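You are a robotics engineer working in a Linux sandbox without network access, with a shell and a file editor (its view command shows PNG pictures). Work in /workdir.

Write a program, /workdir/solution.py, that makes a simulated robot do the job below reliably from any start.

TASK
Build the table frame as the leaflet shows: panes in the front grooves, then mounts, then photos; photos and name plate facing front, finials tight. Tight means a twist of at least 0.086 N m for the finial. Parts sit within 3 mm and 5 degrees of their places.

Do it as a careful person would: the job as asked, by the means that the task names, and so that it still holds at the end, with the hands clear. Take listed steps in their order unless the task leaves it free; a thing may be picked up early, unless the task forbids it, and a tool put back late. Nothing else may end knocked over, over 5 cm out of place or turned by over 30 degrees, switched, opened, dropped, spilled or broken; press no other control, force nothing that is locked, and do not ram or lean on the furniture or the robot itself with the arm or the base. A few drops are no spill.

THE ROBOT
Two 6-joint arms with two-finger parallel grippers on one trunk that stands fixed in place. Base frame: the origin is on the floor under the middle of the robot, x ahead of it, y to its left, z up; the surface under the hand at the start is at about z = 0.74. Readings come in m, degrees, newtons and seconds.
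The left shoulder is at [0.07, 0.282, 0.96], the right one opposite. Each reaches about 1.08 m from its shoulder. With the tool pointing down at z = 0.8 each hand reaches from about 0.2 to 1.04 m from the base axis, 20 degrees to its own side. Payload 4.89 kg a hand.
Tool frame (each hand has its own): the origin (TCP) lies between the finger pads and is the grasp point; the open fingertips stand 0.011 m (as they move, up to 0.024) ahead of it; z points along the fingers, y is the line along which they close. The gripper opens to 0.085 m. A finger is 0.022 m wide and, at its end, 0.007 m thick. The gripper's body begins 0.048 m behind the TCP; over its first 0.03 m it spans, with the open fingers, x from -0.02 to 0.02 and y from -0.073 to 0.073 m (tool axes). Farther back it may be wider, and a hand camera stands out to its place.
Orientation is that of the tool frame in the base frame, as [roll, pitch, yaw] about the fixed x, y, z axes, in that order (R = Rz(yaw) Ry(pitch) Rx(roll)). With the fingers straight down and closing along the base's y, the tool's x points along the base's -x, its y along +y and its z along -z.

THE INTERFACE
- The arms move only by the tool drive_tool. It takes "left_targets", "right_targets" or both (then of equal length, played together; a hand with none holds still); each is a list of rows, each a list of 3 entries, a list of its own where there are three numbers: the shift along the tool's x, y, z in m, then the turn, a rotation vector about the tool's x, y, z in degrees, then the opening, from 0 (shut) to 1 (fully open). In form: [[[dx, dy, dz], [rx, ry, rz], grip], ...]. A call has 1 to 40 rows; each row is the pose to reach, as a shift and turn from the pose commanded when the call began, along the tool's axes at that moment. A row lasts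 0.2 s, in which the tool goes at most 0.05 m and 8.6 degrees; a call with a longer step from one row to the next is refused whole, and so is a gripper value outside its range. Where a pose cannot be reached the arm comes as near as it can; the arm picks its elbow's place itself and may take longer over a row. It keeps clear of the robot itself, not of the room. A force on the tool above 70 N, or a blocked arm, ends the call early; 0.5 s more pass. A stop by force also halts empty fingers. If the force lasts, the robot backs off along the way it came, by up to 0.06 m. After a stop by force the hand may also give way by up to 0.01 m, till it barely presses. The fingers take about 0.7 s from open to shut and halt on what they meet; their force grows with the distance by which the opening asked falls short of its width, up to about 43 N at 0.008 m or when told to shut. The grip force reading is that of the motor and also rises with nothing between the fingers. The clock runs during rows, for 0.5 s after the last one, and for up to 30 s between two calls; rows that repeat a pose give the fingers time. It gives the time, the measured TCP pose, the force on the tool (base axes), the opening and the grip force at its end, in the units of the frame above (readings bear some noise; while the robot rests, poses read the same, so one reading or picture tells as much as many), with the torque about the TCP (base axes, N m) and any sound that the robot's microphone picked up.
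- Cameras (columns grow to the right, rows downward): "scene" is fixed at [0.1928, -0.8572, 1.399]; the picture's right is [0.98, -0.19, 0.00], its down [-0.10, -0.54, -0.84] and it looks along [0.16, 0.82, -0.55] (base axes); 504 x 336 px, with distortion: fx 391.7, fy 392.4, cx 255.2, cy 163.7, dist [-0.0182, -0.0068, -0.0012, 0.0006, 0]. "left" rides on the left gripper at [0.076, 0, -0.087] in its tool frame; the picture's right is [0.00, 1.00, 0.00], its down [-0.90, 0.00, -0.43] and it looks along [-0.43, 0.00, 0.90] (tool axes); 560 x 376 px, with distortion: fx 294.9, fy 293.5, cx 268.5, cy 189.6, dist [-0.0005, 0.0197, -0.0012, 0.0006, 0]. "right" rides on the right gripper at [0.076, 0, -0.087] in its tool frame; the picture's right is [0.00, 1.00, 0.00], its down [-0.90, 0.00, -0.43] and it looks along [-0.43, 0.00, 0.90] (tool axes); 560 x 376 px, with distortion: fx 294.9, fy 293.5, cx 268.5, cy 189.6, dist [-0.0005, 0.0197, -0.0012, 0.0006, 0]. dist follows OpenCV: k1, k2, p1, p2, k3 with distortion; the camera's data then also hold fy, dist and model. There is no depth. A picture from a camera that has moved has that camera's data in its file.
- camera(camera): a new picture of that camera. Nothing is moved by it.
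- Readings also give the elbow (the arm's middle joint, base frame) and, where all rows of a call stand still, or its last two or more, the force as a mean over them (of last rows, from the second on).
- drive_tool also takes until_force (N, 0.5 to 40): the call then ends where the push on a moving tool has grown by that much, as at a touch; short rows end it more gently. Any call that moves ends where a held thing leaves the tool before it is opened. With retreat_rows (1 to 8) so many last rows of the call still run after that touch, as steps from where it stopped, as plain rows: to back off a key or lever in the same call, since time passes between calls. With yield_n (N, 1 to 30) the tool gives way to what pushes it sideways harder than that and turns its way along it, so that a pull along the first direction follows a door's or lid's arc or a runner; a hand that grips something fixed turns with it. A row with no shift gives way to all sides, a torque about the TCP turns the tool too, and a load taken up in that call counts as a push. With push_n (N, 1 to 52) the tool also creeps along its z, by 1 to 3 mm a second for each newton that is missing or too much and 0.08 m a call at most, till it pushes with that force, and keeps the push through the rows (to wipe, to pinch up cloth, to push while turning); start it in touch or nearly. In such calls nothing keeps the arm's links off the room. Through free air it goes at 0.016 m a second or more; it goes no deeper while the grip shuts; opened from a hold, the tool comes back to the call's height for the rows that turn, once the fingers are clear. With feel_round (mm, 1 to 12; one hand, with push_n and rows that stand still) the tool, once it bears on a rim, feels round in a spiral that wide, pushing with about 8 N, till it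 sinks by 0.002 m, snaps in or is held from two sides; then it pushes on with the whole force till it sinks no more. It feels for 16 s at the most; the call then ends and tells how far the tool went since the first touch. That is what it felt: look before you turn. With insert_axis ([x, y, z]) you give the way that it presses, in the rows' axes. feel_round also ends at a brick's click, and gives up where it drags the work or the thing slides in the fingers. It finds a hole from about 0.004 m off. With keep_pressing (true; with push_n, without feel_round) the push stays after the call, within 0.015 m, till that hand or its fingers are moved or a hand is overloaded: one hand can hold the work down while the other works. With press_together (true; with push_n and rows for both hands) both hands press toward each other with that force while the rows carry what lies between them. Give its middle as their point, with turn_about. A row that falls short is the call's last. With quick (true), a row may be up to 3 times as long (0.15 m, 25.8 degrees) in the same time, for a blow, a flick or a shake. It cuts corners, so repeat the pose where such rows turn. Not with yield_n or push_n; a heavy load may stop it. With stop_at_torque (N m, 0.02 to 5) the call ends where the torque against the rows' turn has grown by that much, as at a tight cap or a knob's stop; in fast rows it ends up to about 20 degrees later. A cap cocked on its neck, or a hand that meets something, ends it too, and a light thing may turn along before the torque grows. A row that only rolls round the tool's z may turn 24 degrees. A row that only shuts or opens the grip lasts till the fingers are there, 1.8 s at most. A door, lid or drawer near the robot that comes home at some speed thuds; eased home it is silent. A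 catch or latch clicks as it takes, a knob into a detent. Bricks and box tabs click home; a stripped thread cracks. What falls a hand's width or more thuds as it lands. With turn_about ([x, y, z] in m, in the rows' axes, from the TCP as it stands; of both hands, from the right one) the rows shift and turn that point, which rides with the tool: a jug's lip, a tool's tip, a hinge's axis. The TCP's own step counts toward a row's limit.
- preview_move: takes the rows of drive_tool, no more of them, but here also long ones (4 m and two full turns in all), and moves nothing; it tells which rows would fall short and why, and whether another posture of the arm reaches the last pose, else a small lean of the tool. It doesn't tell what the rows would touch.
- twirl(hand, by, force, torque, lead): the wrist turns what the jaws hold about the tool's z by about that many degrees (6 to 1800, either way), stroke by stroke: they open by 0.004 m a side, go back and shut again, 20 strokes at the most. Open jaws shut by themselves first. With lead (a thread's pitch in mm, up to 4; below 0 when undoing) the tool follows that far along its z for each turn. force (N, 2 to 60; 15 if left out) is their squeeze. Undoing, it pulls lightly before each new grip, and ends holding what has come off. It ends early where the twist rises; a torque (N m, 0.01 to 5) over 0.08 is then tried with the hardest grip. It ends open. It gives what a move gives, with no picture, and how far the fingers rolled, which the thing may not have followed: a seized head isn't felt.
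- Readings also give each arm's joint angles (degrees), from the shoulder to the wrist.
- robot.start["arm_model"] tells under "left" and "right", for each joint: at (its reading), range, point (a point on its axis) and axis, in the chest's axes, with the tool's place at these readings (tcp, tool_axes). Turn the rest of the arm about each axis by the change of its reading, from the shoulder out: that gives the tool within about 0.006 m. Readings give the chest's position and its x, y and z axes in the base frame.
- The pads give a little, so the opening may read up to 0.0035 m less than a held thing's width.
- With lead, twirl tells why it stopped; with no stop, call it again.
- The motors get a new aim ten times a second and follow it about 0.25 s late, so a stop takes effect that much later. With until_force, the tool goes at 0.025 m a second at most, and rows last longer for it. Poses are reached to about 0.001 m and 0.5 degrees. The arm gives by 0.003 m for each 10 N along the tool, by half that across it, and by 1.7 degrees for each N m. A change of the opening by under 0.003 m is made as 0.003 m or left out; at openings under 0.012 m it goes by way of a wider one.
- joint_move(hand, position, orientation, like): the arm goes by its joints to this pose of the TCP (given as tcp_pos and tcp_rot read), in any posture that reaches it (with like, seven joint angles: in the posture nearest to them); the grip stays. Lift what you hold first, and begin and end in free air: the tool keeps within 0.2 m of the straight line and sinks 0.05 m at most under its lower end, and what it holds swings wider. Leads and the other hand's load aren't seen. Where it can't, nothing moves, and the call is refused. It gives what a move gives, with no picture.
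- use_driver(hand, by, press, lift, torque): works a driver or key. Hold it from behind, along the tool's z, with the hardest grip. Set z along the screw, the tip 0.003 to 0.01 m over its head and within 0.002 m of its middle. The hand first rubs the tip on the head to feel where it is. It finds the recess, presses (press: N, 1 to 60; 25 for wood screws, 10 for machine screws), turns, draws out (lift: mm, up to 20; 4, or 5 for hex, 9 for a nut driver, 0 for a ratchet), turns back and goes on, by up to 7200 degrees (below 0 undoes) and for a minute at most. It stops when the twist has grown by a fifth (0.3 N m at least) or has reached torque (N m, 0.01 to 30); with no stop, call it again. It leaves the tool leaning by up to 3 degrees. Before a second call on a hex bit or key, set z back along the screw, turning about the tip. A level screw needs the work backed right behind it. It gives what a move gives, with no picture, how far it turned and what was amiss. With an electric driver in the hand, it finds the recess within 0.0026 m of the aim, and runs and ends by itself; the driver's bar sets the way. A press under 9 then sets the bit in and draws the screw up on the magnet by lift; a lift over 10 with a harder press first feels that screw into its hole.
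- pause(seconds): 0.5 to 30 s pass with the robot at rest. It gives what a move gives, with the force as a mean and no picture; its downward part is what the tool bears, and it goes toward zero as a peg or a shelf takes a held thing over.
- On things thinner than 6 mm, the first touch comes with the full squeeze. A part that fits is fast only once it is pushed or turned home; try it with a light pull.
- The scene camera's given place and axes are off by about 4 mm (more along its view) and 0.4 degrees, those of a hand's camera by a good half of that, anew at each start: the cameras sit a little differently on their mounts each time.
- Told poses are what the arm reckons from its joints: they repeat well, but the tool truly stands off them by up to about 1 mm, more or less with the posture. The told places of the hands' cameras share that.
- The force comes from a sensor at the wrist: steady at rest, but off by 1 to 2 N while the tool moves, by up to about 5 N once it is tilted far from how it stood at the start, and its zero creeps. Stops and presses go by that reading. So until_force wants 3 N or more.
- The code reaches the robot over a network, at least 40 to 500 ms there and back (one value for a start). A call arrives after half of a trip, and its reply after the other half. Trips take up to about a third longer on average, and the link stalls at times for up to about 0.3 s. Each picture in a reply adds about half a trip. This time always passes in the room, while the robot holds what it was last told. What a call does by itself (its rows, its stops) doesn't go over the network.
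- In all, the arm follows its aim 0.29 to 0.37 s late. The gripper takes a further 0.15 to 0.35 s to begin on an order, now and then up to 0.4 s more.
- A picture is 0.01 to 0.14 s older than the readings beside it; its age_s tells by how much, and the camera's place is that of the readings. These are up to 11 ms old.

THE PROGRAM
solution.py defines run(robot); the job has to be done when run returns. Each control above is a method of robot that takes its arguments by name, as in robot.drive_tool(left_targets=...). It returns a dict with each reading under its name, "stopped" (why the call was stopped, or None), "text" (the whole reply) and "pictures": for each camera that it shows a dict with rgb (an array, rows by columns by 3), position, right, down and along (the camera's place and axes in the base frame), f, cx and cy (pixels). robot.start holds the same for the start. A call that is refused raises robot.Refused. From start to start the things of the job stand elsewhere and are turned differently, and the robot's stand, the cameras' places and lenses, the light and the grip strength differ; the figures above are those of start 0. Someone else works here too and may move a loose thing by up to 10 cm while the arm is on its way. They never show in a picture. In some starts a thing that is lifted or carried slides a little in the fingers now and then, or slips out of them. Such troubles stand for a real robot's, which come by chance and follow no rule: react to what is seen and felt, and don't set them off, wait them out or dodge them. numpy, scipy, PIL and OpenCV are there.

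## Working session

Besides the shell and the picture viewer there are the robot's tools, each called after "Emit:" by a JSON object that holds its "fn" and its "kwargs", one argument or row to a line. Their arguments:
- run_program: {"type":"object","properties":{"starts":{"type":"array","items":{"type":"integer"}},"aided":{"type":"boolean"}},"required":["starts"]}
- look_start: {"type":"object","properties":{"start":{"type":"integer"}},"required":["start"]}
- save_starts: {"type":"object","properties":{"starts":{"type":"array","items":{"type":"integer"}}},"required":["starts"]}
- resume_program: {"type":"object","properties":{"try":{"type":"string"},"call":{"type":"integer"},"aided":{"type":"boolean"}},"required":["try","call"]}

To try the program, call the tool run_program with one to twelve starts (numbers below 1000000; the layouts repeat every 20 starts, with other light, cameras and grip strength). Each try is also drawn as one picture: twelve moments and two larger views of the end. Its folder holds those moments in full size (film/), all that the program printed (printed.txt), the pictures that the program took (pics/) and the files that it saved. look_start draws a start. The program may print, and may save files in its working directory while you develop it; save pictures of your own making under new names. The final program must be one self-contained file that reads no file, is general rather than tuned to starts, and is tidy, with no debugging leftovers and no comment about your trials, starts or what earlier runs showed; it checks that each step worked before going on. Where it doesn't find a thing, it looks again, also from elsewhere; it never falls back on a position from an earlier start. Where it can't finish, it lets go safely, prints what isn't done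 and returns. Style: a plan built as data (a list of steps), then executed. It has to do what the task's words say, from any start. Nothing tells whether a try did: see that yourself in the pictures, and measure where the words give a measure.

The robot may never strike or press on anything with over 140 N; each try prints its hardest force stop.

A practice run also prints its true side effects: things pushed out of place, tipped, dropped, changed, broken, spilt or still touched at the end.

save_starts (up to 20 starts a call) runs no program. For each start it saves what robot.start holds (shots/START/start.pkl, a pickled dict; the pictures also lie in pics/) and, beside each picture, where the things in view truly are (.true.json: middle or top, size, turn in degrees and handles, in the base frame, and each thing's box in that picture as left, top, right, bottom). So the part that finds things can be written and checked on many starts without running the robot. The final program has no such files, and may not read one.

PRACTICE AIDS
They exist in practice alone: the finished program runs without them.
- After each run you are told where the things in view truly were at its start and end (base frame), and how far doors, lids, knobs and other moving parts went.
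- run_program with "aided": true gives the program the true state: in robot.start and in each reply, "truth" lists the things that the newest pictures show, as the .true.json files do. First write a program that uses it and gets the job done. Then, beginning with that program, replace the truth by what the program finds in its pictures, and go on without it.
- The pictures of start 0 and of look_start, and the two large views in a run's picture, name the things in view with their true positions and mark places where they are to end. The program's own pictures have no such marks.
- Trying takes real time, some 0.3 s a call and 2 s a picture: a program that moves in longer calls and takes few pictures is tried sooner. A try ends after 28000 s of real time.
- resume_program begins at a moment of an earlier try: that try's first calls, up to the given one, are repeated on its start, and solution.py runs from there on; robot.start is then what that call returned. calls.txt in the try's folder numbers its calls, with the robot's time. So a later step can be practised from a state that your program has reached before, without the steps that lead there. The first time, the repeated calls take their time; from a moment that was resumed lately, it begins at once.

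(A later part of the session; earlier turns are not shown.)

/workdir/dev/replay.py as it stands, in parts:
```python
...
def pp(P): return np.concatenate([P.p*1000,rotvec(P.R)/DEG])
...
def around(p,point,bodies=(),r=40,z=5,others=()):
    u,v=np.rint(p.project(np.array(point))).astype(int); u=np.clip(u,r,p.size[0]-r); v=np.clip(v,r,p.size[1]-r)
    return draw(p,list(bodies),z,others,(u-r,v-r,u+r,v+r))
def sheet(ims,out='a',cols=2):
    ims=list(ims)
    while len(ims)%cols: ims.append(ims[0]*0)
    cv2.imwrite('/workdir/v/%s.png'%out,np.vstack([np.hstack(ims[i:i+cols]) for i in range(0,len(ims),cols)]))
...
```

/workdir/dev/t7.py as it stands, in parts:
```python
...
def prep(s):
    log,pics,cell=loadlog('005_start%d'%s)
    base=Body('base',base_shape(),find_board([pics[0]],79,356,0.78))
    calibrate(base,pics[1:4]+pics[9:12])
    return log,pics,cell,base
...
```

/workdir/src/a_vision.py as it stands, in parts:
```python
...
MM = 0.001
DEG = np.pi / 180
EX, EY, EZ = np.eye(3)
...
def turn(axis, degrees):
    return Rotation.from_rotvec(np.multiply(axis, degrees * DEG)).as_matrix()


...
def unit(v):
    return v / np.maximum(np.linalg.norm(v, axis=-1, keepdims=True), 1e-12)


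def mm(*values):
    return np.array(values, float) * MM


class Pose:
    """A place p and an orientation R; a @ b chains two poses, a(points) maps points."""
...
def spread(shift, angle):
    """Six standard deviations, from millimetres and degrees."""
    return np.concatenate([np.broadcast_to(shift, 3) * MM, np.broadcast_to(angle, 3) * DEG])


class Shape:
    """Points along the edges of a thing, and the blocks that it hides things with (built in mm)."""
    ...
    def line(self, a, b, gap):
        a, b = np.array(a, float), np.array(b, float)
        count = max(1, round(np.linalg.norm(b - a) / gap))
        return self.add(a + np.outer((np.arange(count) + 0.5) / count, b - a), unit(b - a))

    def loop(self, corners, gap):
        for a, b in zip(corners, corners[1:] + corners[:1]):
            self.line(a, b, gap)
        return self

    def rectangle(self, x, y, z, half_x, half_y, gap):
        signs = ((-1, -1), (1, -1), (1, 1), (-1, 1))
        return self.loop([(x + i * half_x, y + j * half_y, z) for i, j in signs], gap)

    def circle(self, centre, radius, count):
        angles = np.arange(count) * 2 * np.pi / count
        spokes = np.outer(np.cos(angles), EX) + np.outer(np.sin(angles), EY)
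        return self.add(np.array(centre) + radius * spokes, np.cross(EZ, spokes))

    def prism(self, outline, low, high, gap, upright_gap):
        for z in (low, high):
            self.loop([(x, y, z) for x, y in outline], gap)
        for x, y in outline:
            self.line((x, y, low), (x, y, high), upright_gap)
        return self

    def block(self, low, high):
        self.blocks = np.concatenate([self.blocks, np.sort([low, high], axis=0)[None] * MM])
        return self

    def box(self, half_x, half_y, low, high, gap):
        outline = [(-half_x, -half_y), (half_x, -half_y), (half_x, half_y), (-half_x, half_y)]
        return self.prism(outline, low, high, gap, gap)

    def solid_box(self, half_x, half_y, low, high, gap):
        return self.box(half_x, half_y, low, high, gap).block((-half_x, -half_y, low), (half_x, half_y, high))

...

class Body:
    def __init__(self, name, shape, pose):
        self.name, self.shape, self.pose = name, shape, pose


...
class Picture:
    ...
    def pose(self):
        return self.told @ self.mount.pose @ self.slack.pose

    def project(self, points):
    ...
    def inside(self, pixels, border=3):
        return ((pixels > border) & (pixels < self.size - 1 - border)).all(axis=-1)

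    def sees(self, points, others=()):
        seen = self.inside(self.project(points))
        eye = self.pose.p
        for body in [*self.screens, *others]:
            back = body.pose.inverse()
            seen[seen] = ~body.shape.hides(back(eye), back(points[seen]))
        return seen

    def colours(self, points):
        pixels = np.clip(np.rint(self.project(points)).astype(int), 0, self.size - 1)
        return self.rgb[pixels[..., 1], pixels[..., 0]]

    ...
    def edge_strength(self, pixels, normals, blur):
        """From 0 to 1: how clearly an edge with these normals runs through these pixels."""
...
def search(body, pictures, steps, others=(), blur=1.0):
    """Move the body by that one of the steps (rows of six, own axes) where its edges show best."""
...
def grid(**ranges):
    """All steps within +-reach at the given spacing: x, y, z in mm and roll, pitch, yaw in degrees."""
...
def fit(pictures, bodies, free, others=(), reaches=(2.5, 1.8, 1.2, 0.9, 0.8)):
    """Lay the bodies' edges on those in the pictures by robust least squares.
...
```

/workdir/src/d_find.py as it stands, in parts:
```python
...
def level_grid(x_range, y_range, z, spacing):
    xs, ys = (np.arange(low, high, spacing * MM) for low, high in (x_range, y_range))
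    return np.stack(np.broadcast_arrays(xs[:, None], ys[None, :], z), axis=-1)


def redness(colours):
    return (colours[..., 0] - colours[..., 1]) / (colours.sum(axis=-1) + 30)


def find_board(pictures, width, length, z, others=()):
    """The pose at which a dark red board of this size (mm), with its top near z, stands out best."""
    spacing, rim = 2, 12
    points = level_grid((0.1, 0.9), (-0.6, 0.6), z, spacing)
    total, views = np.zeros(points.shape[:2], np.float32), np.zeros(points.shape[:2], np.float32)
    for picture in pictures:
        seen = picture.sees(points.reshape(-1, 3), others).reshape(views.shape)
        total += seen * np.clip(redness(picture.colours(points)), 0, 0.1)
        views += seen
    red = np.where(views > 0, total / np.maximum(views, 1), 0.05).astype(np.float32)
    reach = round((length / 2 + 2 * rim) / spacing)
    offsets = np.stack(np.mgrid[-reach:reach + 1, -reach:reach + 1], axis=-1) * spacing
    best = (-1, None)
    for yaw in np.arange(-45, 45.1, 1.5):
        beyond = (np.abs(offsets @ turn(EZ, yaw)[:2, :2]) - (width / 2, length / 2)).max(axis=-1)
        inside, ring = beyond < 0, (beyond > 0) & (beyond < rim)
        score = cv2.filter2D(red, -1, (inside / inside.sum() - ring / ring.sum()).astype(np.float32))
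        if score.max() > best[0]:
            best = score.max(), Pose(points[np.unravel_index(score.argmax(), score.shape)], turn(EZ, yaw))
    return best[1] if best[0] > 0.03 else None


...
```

View /workdir/v/a.png

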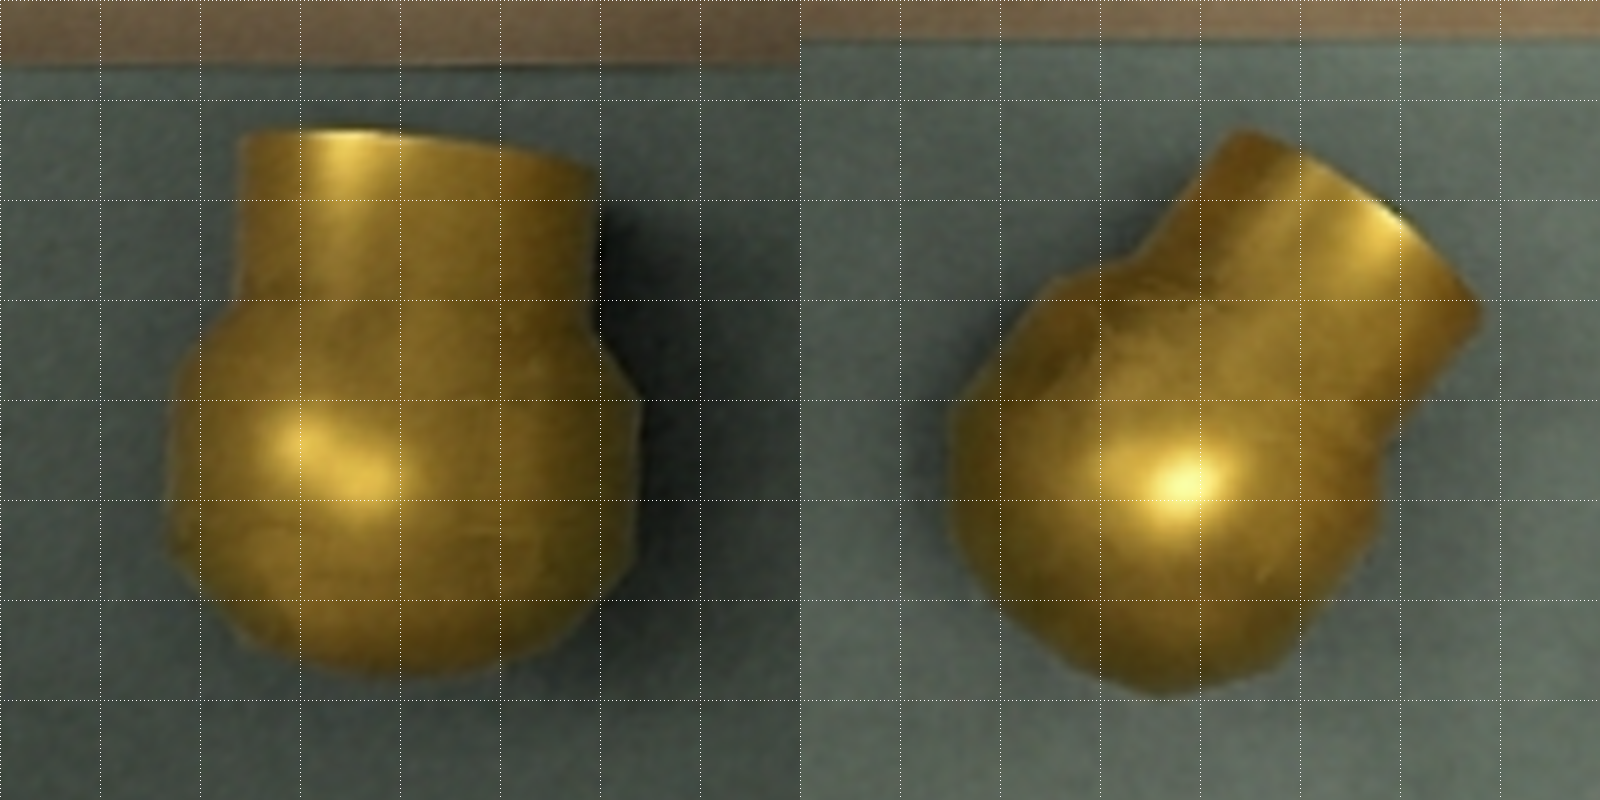

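```bash
cd /workdir; python3 - <<'E'
s=open('src/a_vision.py').read()
s=s.replace('''class Body:
''','''class TurnedShape(Shape):
    """A solid of revolution about z from its profile [(z, radius), ...]; its only edge is its outline."""

    def __init__(self, profile):
        super().__init__()
        self.profile = np.array(profile, float) * MM
        corners = np.vstack([(self.profile[0, 0], 0), self.profile])
        slopes = np.arctan2(*np.diff(corners, axis=0).T[::-1])
        rings = []
        for i, (a, b) in enumerate(zip(corners[1:], corners[2:])):
            rings += [(*a, slope) for slope in np.arange(slopes[i], slopes[i + 1], -8 * DEG)]
            rings += [(*(a + t * (b - a)), slopes[i + 1]) for t in np.arange(0, 1, MM / np.linalg.norm(b - a))]
        z, radius, slope = np.array(rings).T[:, :, None, None]
        angles = np.arange(0, 360, 6) * DEG
        spokes = np.outer(np.cos(angles), EX) + np.outer(np.sin(angles), EY)
        self.skin = z * EZ + radius * spokes
        self.normals = np.cos(slope) * spokes - np.sin(slope) * EZ

    def edges(self, eye):
        facing = ((eye - self.skin) * self.normals).sum(axis=-1) > 0
        rim = facing != np.roll(facing, 1, axis=1)
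        rim[1:] |= facing[1:] != facing[:-1]
        points, normals = self.skin[rim], self.normals[rim]
        path = points + np.arange(1, 25, 2)[:, None, None] * MM * unit(eye - points)
        radius = np.interp(path[..., 2], *self.profile.T, left=0, right=0)
        free = (np.linalg.norm(path[..., :2], axis=-1) > radius - 0.3 * MM).all(axis=0)
        return points[free], unit(np.cross(normals, eye - points))[free]


class Body:
''')
open('src/a_vision.py','w').write(s)
E
cat > src/b_kit.py <<'E'


# ---------------------------------------------------------------- the kit (mm; x to the back, y to the left)

BASE_HEIGHT = 30
POST_PITCH, POST_DEPTH, POST_HEIGHT, TENON, STUD = 101.2, 22.4, 132, 16, 18
GROOVE_PITCH = 6.6
SHEET_WIDTH, SHEET_HEIGHT = 88.9, 127
RAIL_WIDTH, RAIL_LENGTH, RAIL_HEIGHT = 26, 336, 12
SLOT_X, PLATE_WIDTH, PLATE_HEIGHT = -28, 70, 30
FINIAL_WIDTH, FINIAL_WAIST, FINIAL_HEIGHT = 21, 15.7, 26
POST_Y = [POST_PITCH * (1.5 - i) for i in range(4)]


def base_shape():
    """Origin in the middle of the top face."""
    shape = Shape().rectangle(0, 0, 0, 40, 180, 5).block((-40, -180, -BASE_HEIGHT), (40, 180, 0))
    for y in POST_Y:
        shape.rectangle(0, y, 0, 6.55, 6.55, 1.7)
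    return shape.rectangle(SLOT_X, 0, 0, 1.65, 35.6, 4)


def post_shape(double):
    """Origin at the shoulder above the tenon. An end post has its grooves toward -y."""
    half = POST_DEPTH / 2
    walls = [-half] + [GROOVE_PITCH * i + side for i in (-1, 0, 1) for side in (-2, 2)] + [half]
    comb = [(-half, -10)]
    for a, b in zip(walls[1:-1:2], walls[2::2]):
        comb += [(a, -10), (a, -5), (b, -5), (b, -10)]
    comb.append((half, -10))
    back = [(-x, -y) for x, y in comb] if double else [(half, 10), (-half, 10)]
    shape = Shape().prism(comb + back, 0, POST_HEIGHT, 1.6, 6.5)
    for a, b in zip(walls[::2], walls[1::2]):
        shape.block((a, -10, 0), (b, 10, POST_HEIGHT))
    shape.block((-half, -5, 0), (half, 5 if double else 10, POST_HEIGHT))
    shape.solid_box(6, 6, -TENON, 0, 2)
    return shape.block((-3, -3, POST_HEIGHT), (3, 3, POST_HEIGHT + STUD))


def photo_shape():
    return Shape().solid_box(1.45, SHEET_WIDTH / 2, 0, SHEET_HEIGHT, 2.5)


def pane_shape():
    return Shape().box(1.4, SHEET_WIDTH / 2, 0, SHEET_HEIGHT, 2.5)


def mount_shape(border=14):
    half, top = SHEET_WIDTH / 2, SHEET_HEIGHT
    shape = Shape().box(1.4, half, 0, top, 2.5)
    for x in (-1.4, 1.4):
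        shape.loop([(x, border - half, border), (x, half - border, border),
                    (x, half - border, top - border), (x, border - half, top - border)], 4)
    for side in (-1, 1):
        shape.block((-1.4, side * half, 0), (1.4, side * (half - border), top))
    return shape.block((-1.4, -half, 0), (1.4, half, border)).block((-1.4, -half, top - border), (1.4, half, top))


def rail_shape():
    shape = Shape().solid_box(RAIL_WIDTH / 2, RAIL_LENGTH / 2, 0, RAIL_HEIGHT, 4)
    for y in POST_Y:
        shape.circle((0, y, RAIL_HEIGHT), 3.8, 20)
    return shape


def plate_shape():
    return Shape().solid_box(1, PLATE_WIDTH / 2, 0, PLATE_HEIGHT, 1.5)


def finial_shape():
    """Origin in the middle of the waist, where it is widest."""
    profile = [(0, 7.6), (8, 7.6), (12, 10.5), (19.4, 10.5), (24, 6.5), (FINIAL_HEIGHT, 0)]
    return TurnedShape([(z - FINIAL_WAIST, radius) for z, radius in profile])


def outline_shape(half_x, half_y, low, high):
    """The few edges by which an upright thing is first looked for."""
    shape = Shape().rectangle(0, 0, high, half_x, half_y, half_y / 4)
    for x, y in itertools.product((-half_x, half_x), (-half_y, half_y)):
        shape.line((x, y, low), (x, y, high), (high - low) / 5)
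    return shape


# ---------------------------------------------------------------- the gripper (mm, tool axes)

FULL_OPENING = 85
CAMERA = Pose(mm(75.6, 0, -86.55), turn(EY, -25.5) @ turn(EZ, 90))


def fingertip(opening):
    """How far the fingertips stand ahead of the TCP: they swing forward as they shut."""
    return np.sqrt(57 ** 2 - (opening / 2 - 3.5) ** 2) - 31.5 - 1.4 * (1 - opening / FULL_OPENING) + 0.9


def gripper_shape(opening):
    tip, half = fingertip(opening), opening / 2
    shape = Shape().block((-38, -43, -300), (38, 43, -62)).block((60, -22, -125), (95, 22, -98))
    for side in (-1, 1):
        shape.block((-12, side * (half - 0.3), tip + 1), (12, side * (half + 15), tip - 40))
        shape.block((-20, side * half, tip - 36), (20, side * (half + 35), -90))
        shape.block((-12, side * half, tip - 45), (12, side * 75, -90))
    return shape


def open_pads_shape():
    """The edges of the open fingers that their own camera sees."""
    shape = Shape()
    for side in (-1, 1):
        for x, y in ((11, 43.96), (11, 49.03), (-11.07, 42.6)):
            shape.line((x, side * y, -24), (x, side * y, 6), 2)
        shape.line((-7, side * 42.6, 11.12), (7, side * 42.6, 11.12), 2)
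        shape.line((11, side * 45, -26.5), (11, side * 48.6, -26.5), 1)
    return shape
E
cat >> src/d_find.py <<'E'


def scan(shape, pictures, spots, R, blur=1.6):
    """For each of the spots, how clearly the shape's edges show if it stands there."""
    total, views = np.zeros(spots.shape[:-1]), np.zeros(spots.shape[:-1])
    points, tangents = shape.points @ R.T, shape.tangents @ R.T
    for picture in pictures:
        middle = spots + points.mean(axis=0)
        seen = picture.sees(middle.reshape(-1, 3)).reshape(views.shape)
        world = spots[seen][:, None] + points
        pixels = picture.project(world)
        normals = unit(picture.project(world + MM * tangents) - pixels)[..., ::-1] * (1, -1)
        total[seen] += picture.edge_strength(pixels, normals, blur).sum(axis=1)
        views[seen] += picture.inside(pixels, 1).sum(axis=1)
    return total / (views + len(points) / 2)


def peaks(score, spots, apart, least):
    """The spots of the local maxima above least, best first; apart is their least distance in cells."""
    found = (score == ndimage.maximum_filter(score, 2 * np.array(apart) + 1)) & (score > least)
    return spots[found][np.argsort(-score[found])]
E
cd dev; cat > t12.py <<'E'
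from t7 import *
for s in (0,2):
    log,pics,cell,base=prep(s); ims=[]
    for side,ps in((-1,pics[4:8]+pics[:1]),(1,pics[12:16]+pics[8:9])):
        t=time.time()
        x,y,z=base.pose.p; z-=0.03
        spots=level_grid((x-.2,x+.15),sorted((y+side*.17,y+side*.47)),z,2.5)
        for sh,ap in((outline_shape(1.4,44.45,25,127),(8,20)),(outline_shape(11.2,10,35,148),(8,8))):
            sc=scan(sh,ps,spots,base.pose.R)
            pk=peaks(sc,spots,ap,0.1)[:8]
            print(side,[(int(p[0]*1000),int(p[1]*1000),round(sc[(spots==p).all(-1)][0],2)) for p in pk])
            ims.append(cv2.resize((sc*400).clip(0,255).astype(np.uint8)[:140,:120],None,fx=3,fy=3))
        print(time.time()-t)
sheet(ims,cols=4)
E
python3 t12.py | sed 's/np.float64//g'
```

```text
-1 [(529, -408, (0.7)), (302, -408, (0.56)), (417, -423, (0.48)), (562, -290, (0.48)), (304, -245, (0.38)), (417, -333, (0.36)), (404, -245, (0.35)), (302, -338, (0.34))]
-1 [(317, -300, (0.52)), (417, -300, (0.47)), (412, -245, (0.27)), (499, -465, (0.26)), (597, -243, (0.26)), (557, -323, (0.25)), (492, -365, (0.25)), (562, -245, (0.25))]
1.7199101448059082
1 [(564, 314, (0.67)), (387, 314, (0.53)), (562, 194, (0.51)), (302, 314, (0.49)), (472, 314, (0.47)), (304, 144, (0.4)), (597, 404, (0.4)), (407, 144, (0.39))]
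1 [(317, 199, (0.52)), (417, 199, (0.5)), (609, 176, (0.32)), (587, 369, (0.29)), (552, 369, (0.29)), (559, 236, (0.29)), (609, 389, (0.29)), (524, 241, (0.28))]
1.6850087642669678
-1 [(529, -457, (0.7)), (301, -457, (0.58)), (416, -472, (0.55)), (561, -340, (0.54)), (304, -297, (0.4)), (596, -317, (0.4)), (404, -315, (0.38)), (326, -317, (0.38))]
-1 [(316, -350, (0.53)), (416, -350, (0.49)), (554, -370, (0.3)), (556, -307, (0.3)), (491, -515, (0.3)), (554, -275, (0.29)), (589, -280, (0.28)), (526, -282, (0.28))]
1.6195390224456787
1 [(564, 264, (0.66)), (564, 144, (0.58)), (386, 264, (0.5)), (301, 264, (0.5)), (471, 262, (0.45)), (304, 97, (0.43)), (601, 357, (0.4)), (404, 94, (0.37))]
1 [(316, 149, (0.52)), (416, 149, (0.46)), (574, 69, (0.31)), (581, 317, (0.28)), (521, 192, (0.28)), (549, 197, (0.26)), (504, 319, (0.26)), (474, 317, (0.25))]
1.8946375846862793
```

View /workdir/v/a.png

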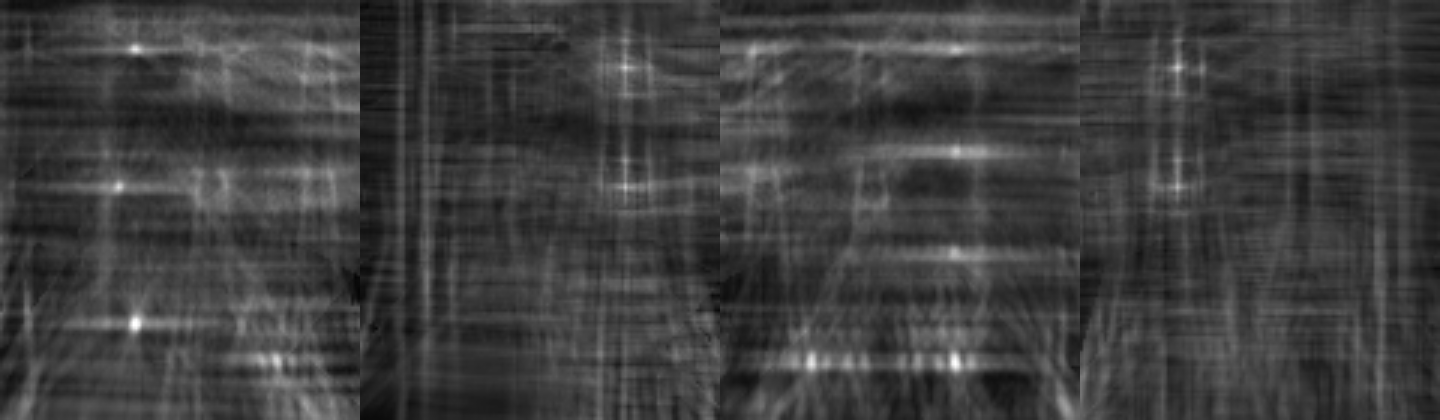

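```bash
cd /workdir; cat >> src/d_find.py <<'E'


def refine(body, pictures, others=(), reach=4, yaw=6):
    """Settle an upright thing on its edges nearby. Returns the share of them that was found."""
    search(body, pictures, grid(x=(reach, 1), y=(reach, 1), yaw=(yaw, 1.5)), others)
    return fit(pictures, [body], {body: spread([2, 2, 0.2], [0.01, 0.01, 2])}, others, reaches=(1.2, 0.9, 0.8))[body]


def colour_at(pictures, body, points):
    """The median colour of these points of a body (mm, its own axes) over all views of them."""
    world = body.pose(np.array(points, float) * MM)
    seen = np.vstack([picture.colours(world)[picture.sees(world, [body])] for picture in pictures])
    return np.median(seen, axis=0) if len(seen) else np.ones(3)
E
cd dev; cat > t12.py <<'E'
from t7 import *
for s in (0,4,11):
    log,pics,cell,base=prep(s); ims=[]
    for side,ps in((-1,pics[4:8]+pics[:1]),(1,pics[12:16]+pics[8:9])):
        t=time.time()
        x,y,z=base.pose.p; z-=0.03
        spots=level_grid((x-.2,x+.15),sorted((y+side*.17,y+side*.47)),z,2.5)
        sc=scan(outline_shape(1.4,44.45,25,127),ps,spots,base.pose.R)
        for p in peaks(sc,spots,(8,20),0.3)[:7]:
            b=Body('',photo_shape(),Pose(p,base.pose.R)); sh=refine(b,ps)
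            ys=np.arange(-36,37,6)
            top=colour_at(ps,b,[(0,y_,127.01) for y_ in ys]); bord=colour_at(ps,b,[(-1.5,y_,120) for y_ in ys]); face=colour_at(ps,b,[(-1.5,y_,z_) for y_ in (-24,-12,12,24) for z_ in(25,35,45,55,65)])
            print(side,pp(b.pose)[[0,1,5]],round(sc[(spots==p).all(-1)][0],2),round(sh,2),top,bord,face)
        sc=scan(outline_shape(11.2,10,35,148),ps,spots,base.pose.R)
        for p in peaks(sc,spots,(8,8),0.2)[:3]:
            b=Body('',post_shape(True),Pose(p+mm(0,0,16),base.pose.R)); sh=refine(b,ps); b.shape=Shape()
            print('  P',pp(b.pose)[[0,1,5]],round(sc[(spots==p).all(-1)][0],2),round(sh,2),[colour_at(ps[:4],b,[(x_,y_,132) for x_ in(-6.6,6.6)]).sum() for y_ in(-7.5,0,7.5)],colour_at(ps,b,[(0,0,z_) for z_ in(138,142,146)]),colour_at(ps,b,[(0,0,z_) for z_ in(20,40,60,80)]))
        print(time.time()-t)
E
python3 t12.py | sed 's/np.float32//g'
```

```text
-1 [ 531.6  -408.29    0.04] 0.7 0.78 [173. 152. 128.] [ 49.  98. 144.] [ 95.5 110.  120.5]
-1 [ 301.95 -408.09   -0.07] 0.56 0.78 [176. 140. 103.] [145.   78.   48.5] [127.5  82.   51. ]
-1 [ 416.85 -422.07   -0.06] 0.48 0.81 [168.5 138.5 102.5] [143. 155. 143.] [67.5 99.  62. ]
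-1 [ 561.74 -290.47   -0.14] 0.48 0.78 [234. 231. 215.] [151. 147. 131.] [131.  142.  119.5]
-1 [ 300.57 -246.3     6.07] 0.38 0.4 [106. 114. 101.] [115.5 128.  114.5] [115.  129.  114.5]
-1 [ 415.06 -333.13    2.44] 0.36 0.51 [85.  89.5 79. ] [88.5 94.  81. ] [82.  78.5 64.5]
-1 [ 408.68 -246.36   -4.56] 0.35 0.36 [104.  80.  64.] [100.  79.  64.] [101.5 104.   89. ]
  P [ 317.03 -299.84    0.27] 0.52 0.66 [(42.0), (272.0), (265.0)] [146.5 116.5  42.5] [51.5 37.  25. ]
  P [ 416.82 -300.27    0.73] 0.47 0.78 [(31.0), (299.5), (70.5)] [166. 135.  53.] [57.  41.  27.5]
  P [ 411.15 -246.53   -2.7 ] 0.27 0.24 [(314.5), (316.0), (326.0)] [131.5  99.   77.5] [80.  78.  68.5]
3.561516523361206
1 [563.38 314.35   0.84] 0.67 0.8 [233.  221.5 191. ] [173. 165. 140.] [116. 124. 106.]
1 [387.42 314.55   0.02] 0.53 0.82 [157.  198.5 173. ] [123.5 141.  119. ] [134.5 146.  122.5]
1 [562.39 194.28  -0.25] 0.51 0.72 [229. 224. 205.] [171. 163. 136.] [135.5 140.5 113. ]
1 [302.4  314.58  -0.03] 0.49 0.74 [155.  202.5 176.5] [145.  152.5 127. ] [137.  137.5 115.5]
1 [472.43 314.67  -0.1 ] 0.47 0.71 [156.  192.5 168. ] [123. 136. 118.] [121. 130. 109.]
1 [306.37 144.74  -0.09] 0.4 0.34 [107. 107.  91.] [127.5 140.  125. ] [151.5 164.  147.5]
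1 [600.73 403.96  -5.55] 0.4 0.27 [152.  115.5  71. ] [153. 118.  78.] [137. 104.  68.]
  P [317.29 199.34  -0.1 ] 0.52 0.5 [(160.0), (296.5), (308.0)] [168. 133.  47.] [65.5 48.5 33. ]
  P [417.81 199.42   0.07] 0.5 0.65 [(81.0), (297.0), (43.5)] [169.5 133.5  48. ] [65. 48. 34.]
  P [613.97 172.87  -2.94] 0.32 0.28 [np.float64(3.0), (673.5), (674.0)] [235. 229. 212.] [176. 168. 143.]
3.5832111835479736
-1 [ 532.47 -406.9     0.24] 0.71 0.77 [190. 161. 134.] [ 53.5 104.  151. ] [105.5 125.5 130.5]
-1 [ 302.5  -408.05    0.39] 0.54 0.79 [199. 156. 111.] [166.   87.5  51. ] [144.  90.  52.]
-1 [ 417.44 -421.43    0.24] 0.49 0.79 [188. 155. 114.] [155. 167. 151.] [ 74. 104.  67.]
-1 [ 561.66 -288.75    0.24] 0.49 0.78 [252.5 244.  225. ] [167. 159. 137.] [142.5 147.  121.5]
-1 [ 412.33 -333.05    6.2 ] 0.37 0.49 [100.5 105.   87.5] [ 96. 106.  90.] [96.5 99.  85. ]
-1 [ 600.83 -495.81   -5.69] 0.36 0.18 [161. 152. 125.] [190. 159. 119.] [202. 168. 120.]
-1 [ 533.84 -317.88   -2.5 ] 0.36 0.43 [189.5 166.  125. ] [170.  153.5 106.5] [120.5 121.  105. ]
  P [ 316.51 -299.78   -0.15] 0.54 0.63 [(44.0), (293.0), (291.0)] [161.  126.   48.5] [57.  41.5 28. ]
  P [ 416.89 -299.48   -1.7 ] 0.5 0.75 [(35.0), (310.5), (69.5)] [172. 135.  50.] [64.  47.5 32. ]
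  P [ 554.97 -215.66   -5.59] 0.3 0.17 [(501.0), (643.0), (421.0)] [224.5 220.  204. ] [138. 129.  99.]
3.3311538696289062
1 [561.   315.41   0.48] 0.65 0.8 [226.5 214.  187. ] [170. 158. 134.] [114. 120. 104.]
1 [386.46 315.12   0.38] 0.51 0.72 [147. 186. 166.] [124. 135. 115.] [128.5 136.5 117. ]
1 [561.55 195.92   0.44] 0.51 0.7 [220. 212. 196.] [167. 157. 134.] [135.5 137.  111. ]
1 [301.57 314.76   0.32] 0.47 0.65 [155. 192. 170.] [148. 146. 120.] [117. 128. 112.]
1 [471.25 315.29   0.26] 0.45 0.62 [146. 178. 156.] [123. 131. 115.] [120. 127. 108.]
1 [401.34 146.48  -5.66] 0.35 0.29 [121.5 100.   77.5] [124. 110.  93.] [127.  134.5 120. ]
1 [594.92 402.86  -6.08] 0.34 0.26 [158.  128.5  88.5] [161.5 125.   81.5] [130. 100.  63.]
  P [316.88 200.19  -1.17] 0.5 0.44 [(118.0), (274.5), (292.0)] [166. 128.  49.] [63.5 43.5 27.5]
  P [416.75 200.46   0.24] 0.49 0.61 [(81.5), (292.5), (40.0)] [169.5 133.5  50.5] [65.  45.5 32. ]
  P [580.22 370.3   -4.93] 0.29 0.25 [(385.5), (325.5), (293.0)] [132.  99.  60.] [146.5 113.   84.5]
3.5127508640289307
-1 [ 531.14 -358.05    1.55] 0.68 0.61 [140. 126. 128.] [ 53. 105. 153.] [ 84.5  90.  120. ]
-1 [ 302.33 -358.12    0.02] 0.58 0.72 [180. 142. 105.] [171.5  85.5  49. ] [137.   94.   53.5]
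-1 [ 417.32 -372.12   -0.05] 0.51 0.77 [167. 136.  98.] [165. 174. 158.] [ 79.  110.5  71.5]
-1 [ 562.25 -240.3    -0.08] 0.47 0.7 [217. 211. 190.] [157.5 149.5 130.5] [132.  137.  113.5]
-1 [ 412.13 -283.83    6.02] 0.35 0.41 [95. 98. 84.] [91. 98. 86.] [92.5 94.5 79.5]
-1 [ 609.94 -193.69   -2.38] 0.35 0.43 [128. 117.  96.] [187. 181. 169.] [164. 158. 141.]
-1 [ 318.85 -194.29    5.54] 0.35 0.45 [85.5 88.  69.5] [110.  117.5 105.5] [129.  140.5 125. ]
  P [ 317.26 -250.11   -0.4 ] 0.5 0.61 [(44.5), (286.0), (279.0)] [168. 134.  53.] [53.5 39.5 26.5]
  P [ 417.22 -250.26    0.07] 0.48 0.7 [(43.0), (285.0), (69.0)] [181.5 143.5  57.5] [70. 48. 31.]
  P [ 499.55 -226.74    1.65] 0.29 0.24 [(416.5), (174.5), (173.0)] [165. 141. 106.] [129. 139. 122.]
3.4288673400878906
1 [562.69 364.87  -0.01] 0.66 0.78 [227.  213.5 184.5] [169.  160.  138.5] [110.  117.5 101. ]
1 [563.28 244.58  -0.76] 0.58 0.64 [215. 209. 192.] [175. 168. 146.] [137.  139.5 116.5]
1 [387.48 365.32  -0.06] 0.51 0.76 [151. 198. 179.] [126.  145.  120.5] [132.  145.5 126. ]
1 [302.49 365.34  -0.03] 0.49 0.75 [152. 202. 180.] [136.  146.5 124.5] [122.5 136.  121. ]
1 [472.53 365.63  -0.24] 0.45 0.63 [149. 183. 163.] [128. 137. 114.] [121.  131.  112.5]
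1 [405.01 195.99  -3.37] 0.39 0.39 [135.5 106.5  84. ] [109. 103.  78.] [133.  141.  127.5]
1 [595.51 454.2   -2.21] 0.37 0.28 [152.5 127.5  87. ] [152.  122.5  81. ] [133.5 101.5  66.5]
  P [317.39 250.45  -0.05] 0.51 0.47 [(87.5), (299.0), (289.0)] [168. 133.  47.] [73.  52.5 34.5]
  P [417.42 250.02  -0.26] 0.47 0.69 [(93.5), (304.5), (52.0)] [186.  153.5  63.5] [68.5 49.  33.5]
  P [580.79 420.69  -4.25] 0.29 0.25 [(360.5), (307.0), (311.5)] [135. 105.  67.] [126. 113.  75.]
3.4818806648254395
```

```bash
cd /workdir; cat >> src/d_find.py <<'E'


def tint(colours, first, second):
    """By what share of the brightness one colour channel (0 red, 1 green, 2 blue) exceeds another."""
    return (colours[..., first] - colours[..., second]) / (colours.sum(axis=-1) + 10)


def is_brass(colours):
    return (tint(colours, 1, 2) > 0.17) & (tint(colours, 0, 1) < 0.17)


def sheet_kind(pictures, sheet):
    """Which sheet this is, by its top edge and by what its front shows."""
    across = (-30, -24, -18, -12, 12, 18, 24, 30)
    edge, sky, ground = (colour_at(pictures, sheet, [(x, y, z) for y in across for z in heights])
                         for x, heights in ((0, [SHEET_HEIGHT]), (-1.5, [118, 122]), (-1.5, [25, 40, 55])))
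    tests = {"boat photo": tint(sky, 2, 0) > 0.15,
             "sunset photo": tint(sky, 0, 1) > 0.17,
             "pane": tint(edge, 1, 0) > 0.04,
             "hill photo": min(tint(ground, 1, 0), tint(ground, 1, 2)) > 0.075,
             "mount": edge.min() > 1.12 * sky.min() and tint(edge, 0, 2) < 0.12}
    return next((kind for kind, passed in tests.items() if passed), None)


def find_sheets(pictures, spots, R):
    found = []
    score = scan(outline_shape(1.4, SHEET_WIDTH / 2, 25, SHEET_HEIGHT), pictures, spots, R)
    for spot in peaks(score, spots, (8, 20), 0.3)[:12]:
        sheet = Body("sheet", photo_shape(), Pose(spot, R))
        share = refine(sheet, pictures)
        kind = sheet_kind(pictures, sheet)
        if kind and share > 0.5:
            found.append((share, Part(kind, sheet.pose)))
    return found


def find_posts(pictures, spots, R):
    found = []
    score = scan(outline_shape(POST_DEPTH / 2, 10, 35, TENON + POST_HEIGHT), pictures, spots, R)
    for spot in peaks(score, spots, (8, 8), 0.3)[:6]:
        post = Body("post", post_shape(True), Pose(spot + mm(0, 0, TENON), R))
        refine(post, pictures)
        post.shape = Shape()
        if not is_brass(colour_at(pictures, post, [(0, 0, POST_HEIGHT + z) for z in (6, 10, 14)])):
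            continue
        right, web, left = (colour_at(pictures, post, [(x * GROOVE_PITCH, y, POST_HEIGHT) for x in (-1, 1)]).sum()
                            for y in (-7.5, 0, 7.5))
        kind = "double post" if max(left, right) < 0.72 * web else "end post"
        facing = turn(EZ, 180 if kind == "end post" and left < right else 0)
        post = Part(kind, post.pose @ Pose(R=facing))
        found.append((refine(post, pictures), post))
    return found


def find_plate(pictures, spots, R):
    found = []
    score = scan(outline_shape(1, PLATE_WIDTH / 2, 15, PLATE_HEIGHT), pictures, spots, R, blur=1.2)
    for spot in peaks(score, spots, (8, 14), 0.2)[:8]:
        plate = Part("name plate", Pose(spot, R))
        share = refine(plate, pictures)
        face = [(x, y, PLATE_HEIGHT - 4) for x in (-1, 1) for y in range(-30, 31, 6)]
        if share > 0.45 and is_brass(colour_at(pictures, plate, face)):
            found.append((share, plate))
    return found


def settle_finial(pictures, spot):
    """A finial on the level of this spot: standing, or lying in whichever direction fits best."""
    poses = [Pose(spot + mm(0, 0, FINIAL_WAIST))]
    poses += [Pose(spot + mm(0, 0, FINIAL_WIDTH / 2), turn(EZ, yaw) @ turn(EY, 90)) for yaw in range(0, 360, 20)]
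    tried = []
    for pose in poses:
        finial = Part("finial", pose)
        shifts = grid(x=(7, 1), y=(7, 1))
        shifts[:, :3] = shifts[:, :3] @ pose.R
        tried.append((search(finial, pictures, shifts), finial))
    settled = []
    for finial in [tried[0][1], max(tried[1:], key=lambda pair: pair[0])[1]]:
        lying = finial.pose.tilt > 45
        freedom = spread([0.3, 2, 2], [10, 0.01, 0.01]) if lying else spread([2, 2, 0.3], 0.01)
        settled.append((fit(pictures, [finial], {finial: freedom}, reaches=(2, 1.5, 1.2, 0.9, 0.8))[finial], finial))
    return max(settled, key=lambda pair: pair[0])


def find_finials(pictures, spots, others=()):
    brass, views = np.zeros(spots.shape[:-1]), np.zeros(spots.shape[:-1])
    middles = spots + mm(0, 0, 13)
    for picture in pictures:
        seen = picture.sees(middles.reshape(-1, 3), others).reshape(views.shape)
        brass += seen * is_brass(picture.colours(middles))
        views += seen
    score = ndimage.gaussian_filter(brass / np.maximum(views, 1), 2)
    found = [settle_finial(pictures, spot) for spot in peaks(score, spots, (5, 5), 0.55)[:8]]
    return [(share, finial) for share, finial in found if share > 0.6]
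E
python3 - <<'E'
s=open('/workdir/src/b_kit.py').read()
s=s.replace('''def outline_shape(''','''SHAPES = {"end post": post_shape(False), "double post": post_shape(True), "hill photo": photo_shape(),
          "boat photo": photo_shape(), "sunset photo": photo_shape(), "mount": mount_shape(), "pane": pane_shape(),
          "rail": rail_shape(), "name plate": plate_shape(), "finial": finial_shape()}


class Part(Body):
    def __init__(self, kind, pose):
        super().__init__(kind, SHAPES[kind], pose)


def outline_shape(''')
open('/workdir/src/b_kit.py','w').write(s)
s=open('/workdir/src/d_find.py').read()
s=s.replace('''def redness(colours):
    return (colours[..., 0] - colours[..., 1]) / (colours.sum(axis=-1) + 30)
''','''def tint(colours, first, second):
    """By what share of the brightness one colour channel (0 red, 1 green, 2 blue) exceeds another."""
    return (colours[..., first] - colours[..., second]) / (colours.sum(axis=-1) + 10)
''').replace("redness(picture.colours(points))","tint(picture.colours(points), 0, 1)")
i=s.rindex('def tint(');j=s.index('def is_brass'); s=s[:i]+s[j:]
open('/workdir/src/d_find.py','w').write(s)
E
cd dev; cat > t12.py <<'E'
from t7 import *
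ims=[]
for s in (0,2,4,11):
    log,pics,cell,base=prep(s); print(pp(base.pose),[pp(a.mount.pose) for a in cell.arms.values()])
    x,y,z=base.pose.p; z-=0.03;t=time.time()
    for side,ps in((-1,pics[4:8]+pics[:1]),(1,pics[12:16]+pics[8:9])):
        spots=level_grid((x-.2,x+.15),sorted((y+side*.17,y+side*.47)),z,2.5)
        print([(b.name,round(sh,2),int(b.pose.p[0]*1e3),int(b.pose.yaw)) for sh,b in find_sheets(ps,spots,base.pose.R)+find_posts(ps,spots,base.pose.R)])
    ps=[pics[i] for i in(0,2,3,4,8,10,11,12)]
    spots=level_grid((x-.23,x-.05),(y-.3,y+.3),z,2)
    print([(b.name,round(sh,2),pp(b.pose)) for sh,b in find_plate(ps,spots,base.pose.R)],time.time()-t)
    F=find_finials(ps,spots)
    for sh,b in F: print(round(sh,2),b.pose.p*1000,b.pose.R[:,2])
    print(time.time()-t,[t for t in log[0][2]['truth'] if t['name']=='finial'])
    ims+=[around(max(ps,key=lambda p:-np.linalg.norm(p.pose.p-b.pose.p)-9*(not p.sees(b.pose.p[None])[0])),b.pose.p,[b],r=30,z=5) for sh,b in F]
sheet(ims,cols=4)
E
python3 t12.py | sed 's/np.float..//g'
```

```text
[462.13 -50.59 781.88   0.     0.    -0.03] [array([ 1.03,  3.08, -1.41,  0.2 , -0.01, -0.07]), array([-1.37,  0.73, -1.11,  0.3 ,  0.23, -0.1 ])]
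[('boat photo', (0.78), 531, 0), ('sunset photo', (0.78), 301, 0), ('hill photo', (0.81), 416, 0), ('mount', (0.78), 561, 0), ('end post', (0.8), 317, 0), ('double post', (0.78), 416, 0)]
[('mount', (0.8), 563, 0), ('pane', (0.82), 387, 0), ('mount', (0.72), 562, 0), ('pane', (0.74), 302, 0), ('pane', (0.71), 472, 0), ('end post', (0.79), 317, 0), ('double post', (0.65), 417, 0)]
[('name plate', (0.84), array([299.12, -50.49, 751.69,   0.  ,   0.  ,   0.03]))] 10.744054555892944
0.86 [ 287.51 -193.54  762.3 ] [ 1.   -0.03 -0.  ]
0.84 [ 289.1  -118.81  762.15] [ 0.79 -0.61  0.  ]
0.79 [299.16  29.43 767.52] [-0.  0.  1.]
0.8 [299.19  89.49 767.43] [-0. -0.  1.]
13.953556060791016 [{'name': 'finial', 'centre': [0.299, 0.09, 0.765], 'size': [0.021, 0.021, 0.026], 'yaw': -90.0, 'tilt': 0, 'foot_top_z': [0.752, 0.778]}]
[ 461.92 -100.42  782.04   -0.      0.     -0.05] [array([-0.62, -1.76,  0.01,  0.19,  0.14,  0.02]), array([-1.1 , -0.73,  1.15,  0.13, -0.24,  0.26])]
[('boat photo', (0.77), 531, 0), ('sunset photo', (0.78), 302, 0), ('hill photo', (0.83), 417, 0), ('mount', (0.74), 561, 0), ('end post', (0.81), 317, 0), ('double post', (0.77), 416, 0)]
[('pane', (0.71), 387, 0), ('pane', (0.73), 302, 0), ('pane', (0.63), 472, 0), ('end post', (0.74), 317, 0), ('double post', (0.64), 417, 0)]
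[] 11.473613500595093
0.81 [ 298.87 -240.59  767.71] [ 0. -0.  1.]
0.81 [ 298.9  -180.56  767.44] [ 0. -0.  1.]
0.73 [299.03 -20.44 767.43] [-0. -0.  1.]
0.69 [299.09  39.3  767.81] [-0.  0.  1.]
14.871294021606445 [{'name': 'finial', 'centre': [0.299, 0.04, 0.765], 'size': [0.021, 0.021, 0.026], 'yaw': -90.0, 'tilt': 0, 'foot_top_z': [0.752, 0.778]}]
[461.77 -49.55 781.35   0.     0.     0.3 ] [array([ 0.81, -0.96, -1.15, -0.09,  0.2 , -0.49]), array([-1.17, -1.89, -0.72, -0.14,  0.22, -0.31])]
[('boat photo', (0.77), 532, 0), ('sunset photo', (0.79), 302, 0), ('hill photo', (0.79), 417, 0), ('mount', (0.78), 561, 0), ('end post', (0.75), 316, 0), ('double post', (0.76), 416, -1)]
[('mount', (0.8), 561, 0), ('pane', (0.72), 386, 0), ('mount', (0.7), 561, 0), ('pane', (0.65), 301, 0), ('pane', (0.62), 471, 0), ('end post', (0.71), 316, -1), ('double post', (0.61), 416, 0)]
[] 10.868182182312012
0.66 [ 299.65 -190.26  766.91] [-0. -0.  1.]
0.75 [289.4   44.25 761.25] [ 0.96 -0.27  0.  ]
0.67 [ 299.21 -130.16  766.86] [-0. -0.  1.]
0.77 [306.05 154.31 761.74] [0.93 0.37 0.  ]
14.136110782623291 [{'name': 'finial', 'centre': [0.304, 0.153, 0.762], 'size': [0.021, 0.021, 0.026], 'yaw': 112.0, 'tilt': 90, 'foot_top_z': [0.749, 0.775]}]
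[462.38  -0.16 781.75   0.    -0.     0.  ] [array([ 0.88, -0.02,  1.69, -0.13,  0.29, -0.13]), array([-0.8 , -0.23, -4.64, -0.19,  0.02,  0.03])]
[('boat photo', (0.61), 531, 1), ('sunset photo', (0.72), 302, 0), ('hill photo', (0.77), 417, 0), ('mount', (0.7), 562, 0), ('end post', (0.73), 317, 0), ('double post', (0.7), 417, 0)]
[('mount', (0.78), 562, 0), ('mount', (0.64), 563, 0), ('pane', (0.76), 387, 0), ('pane', (0.75), 302, 0), ('pane', (0.63), 472, 0), ('end post', (0.7), 317, 0), ('double post', (0.68), 417, 0)]
[] 11.035670518875122
0.76 [289.43 204.54 762.11] [ 0.47 -0.88 -0.  ]
0.79 [ 291.73 -129.46  762.05] [-0.14 -0.99 -0.  ]
0.77 [299.48 -80.23 766.89] [-0. -0.  1.]
0.79 [299.61  79.72 767.1 ] [-0. -0.  1.]
14.304080486297607 [{'name': 'finial', 'centre': [0.288, 0.207, 0.762], 'size': [0.021, 0.021, 0.026], 'yaw': -151.0, 'tilt': 90, 'foot_top_z': [0.749, 0.775]}]
```

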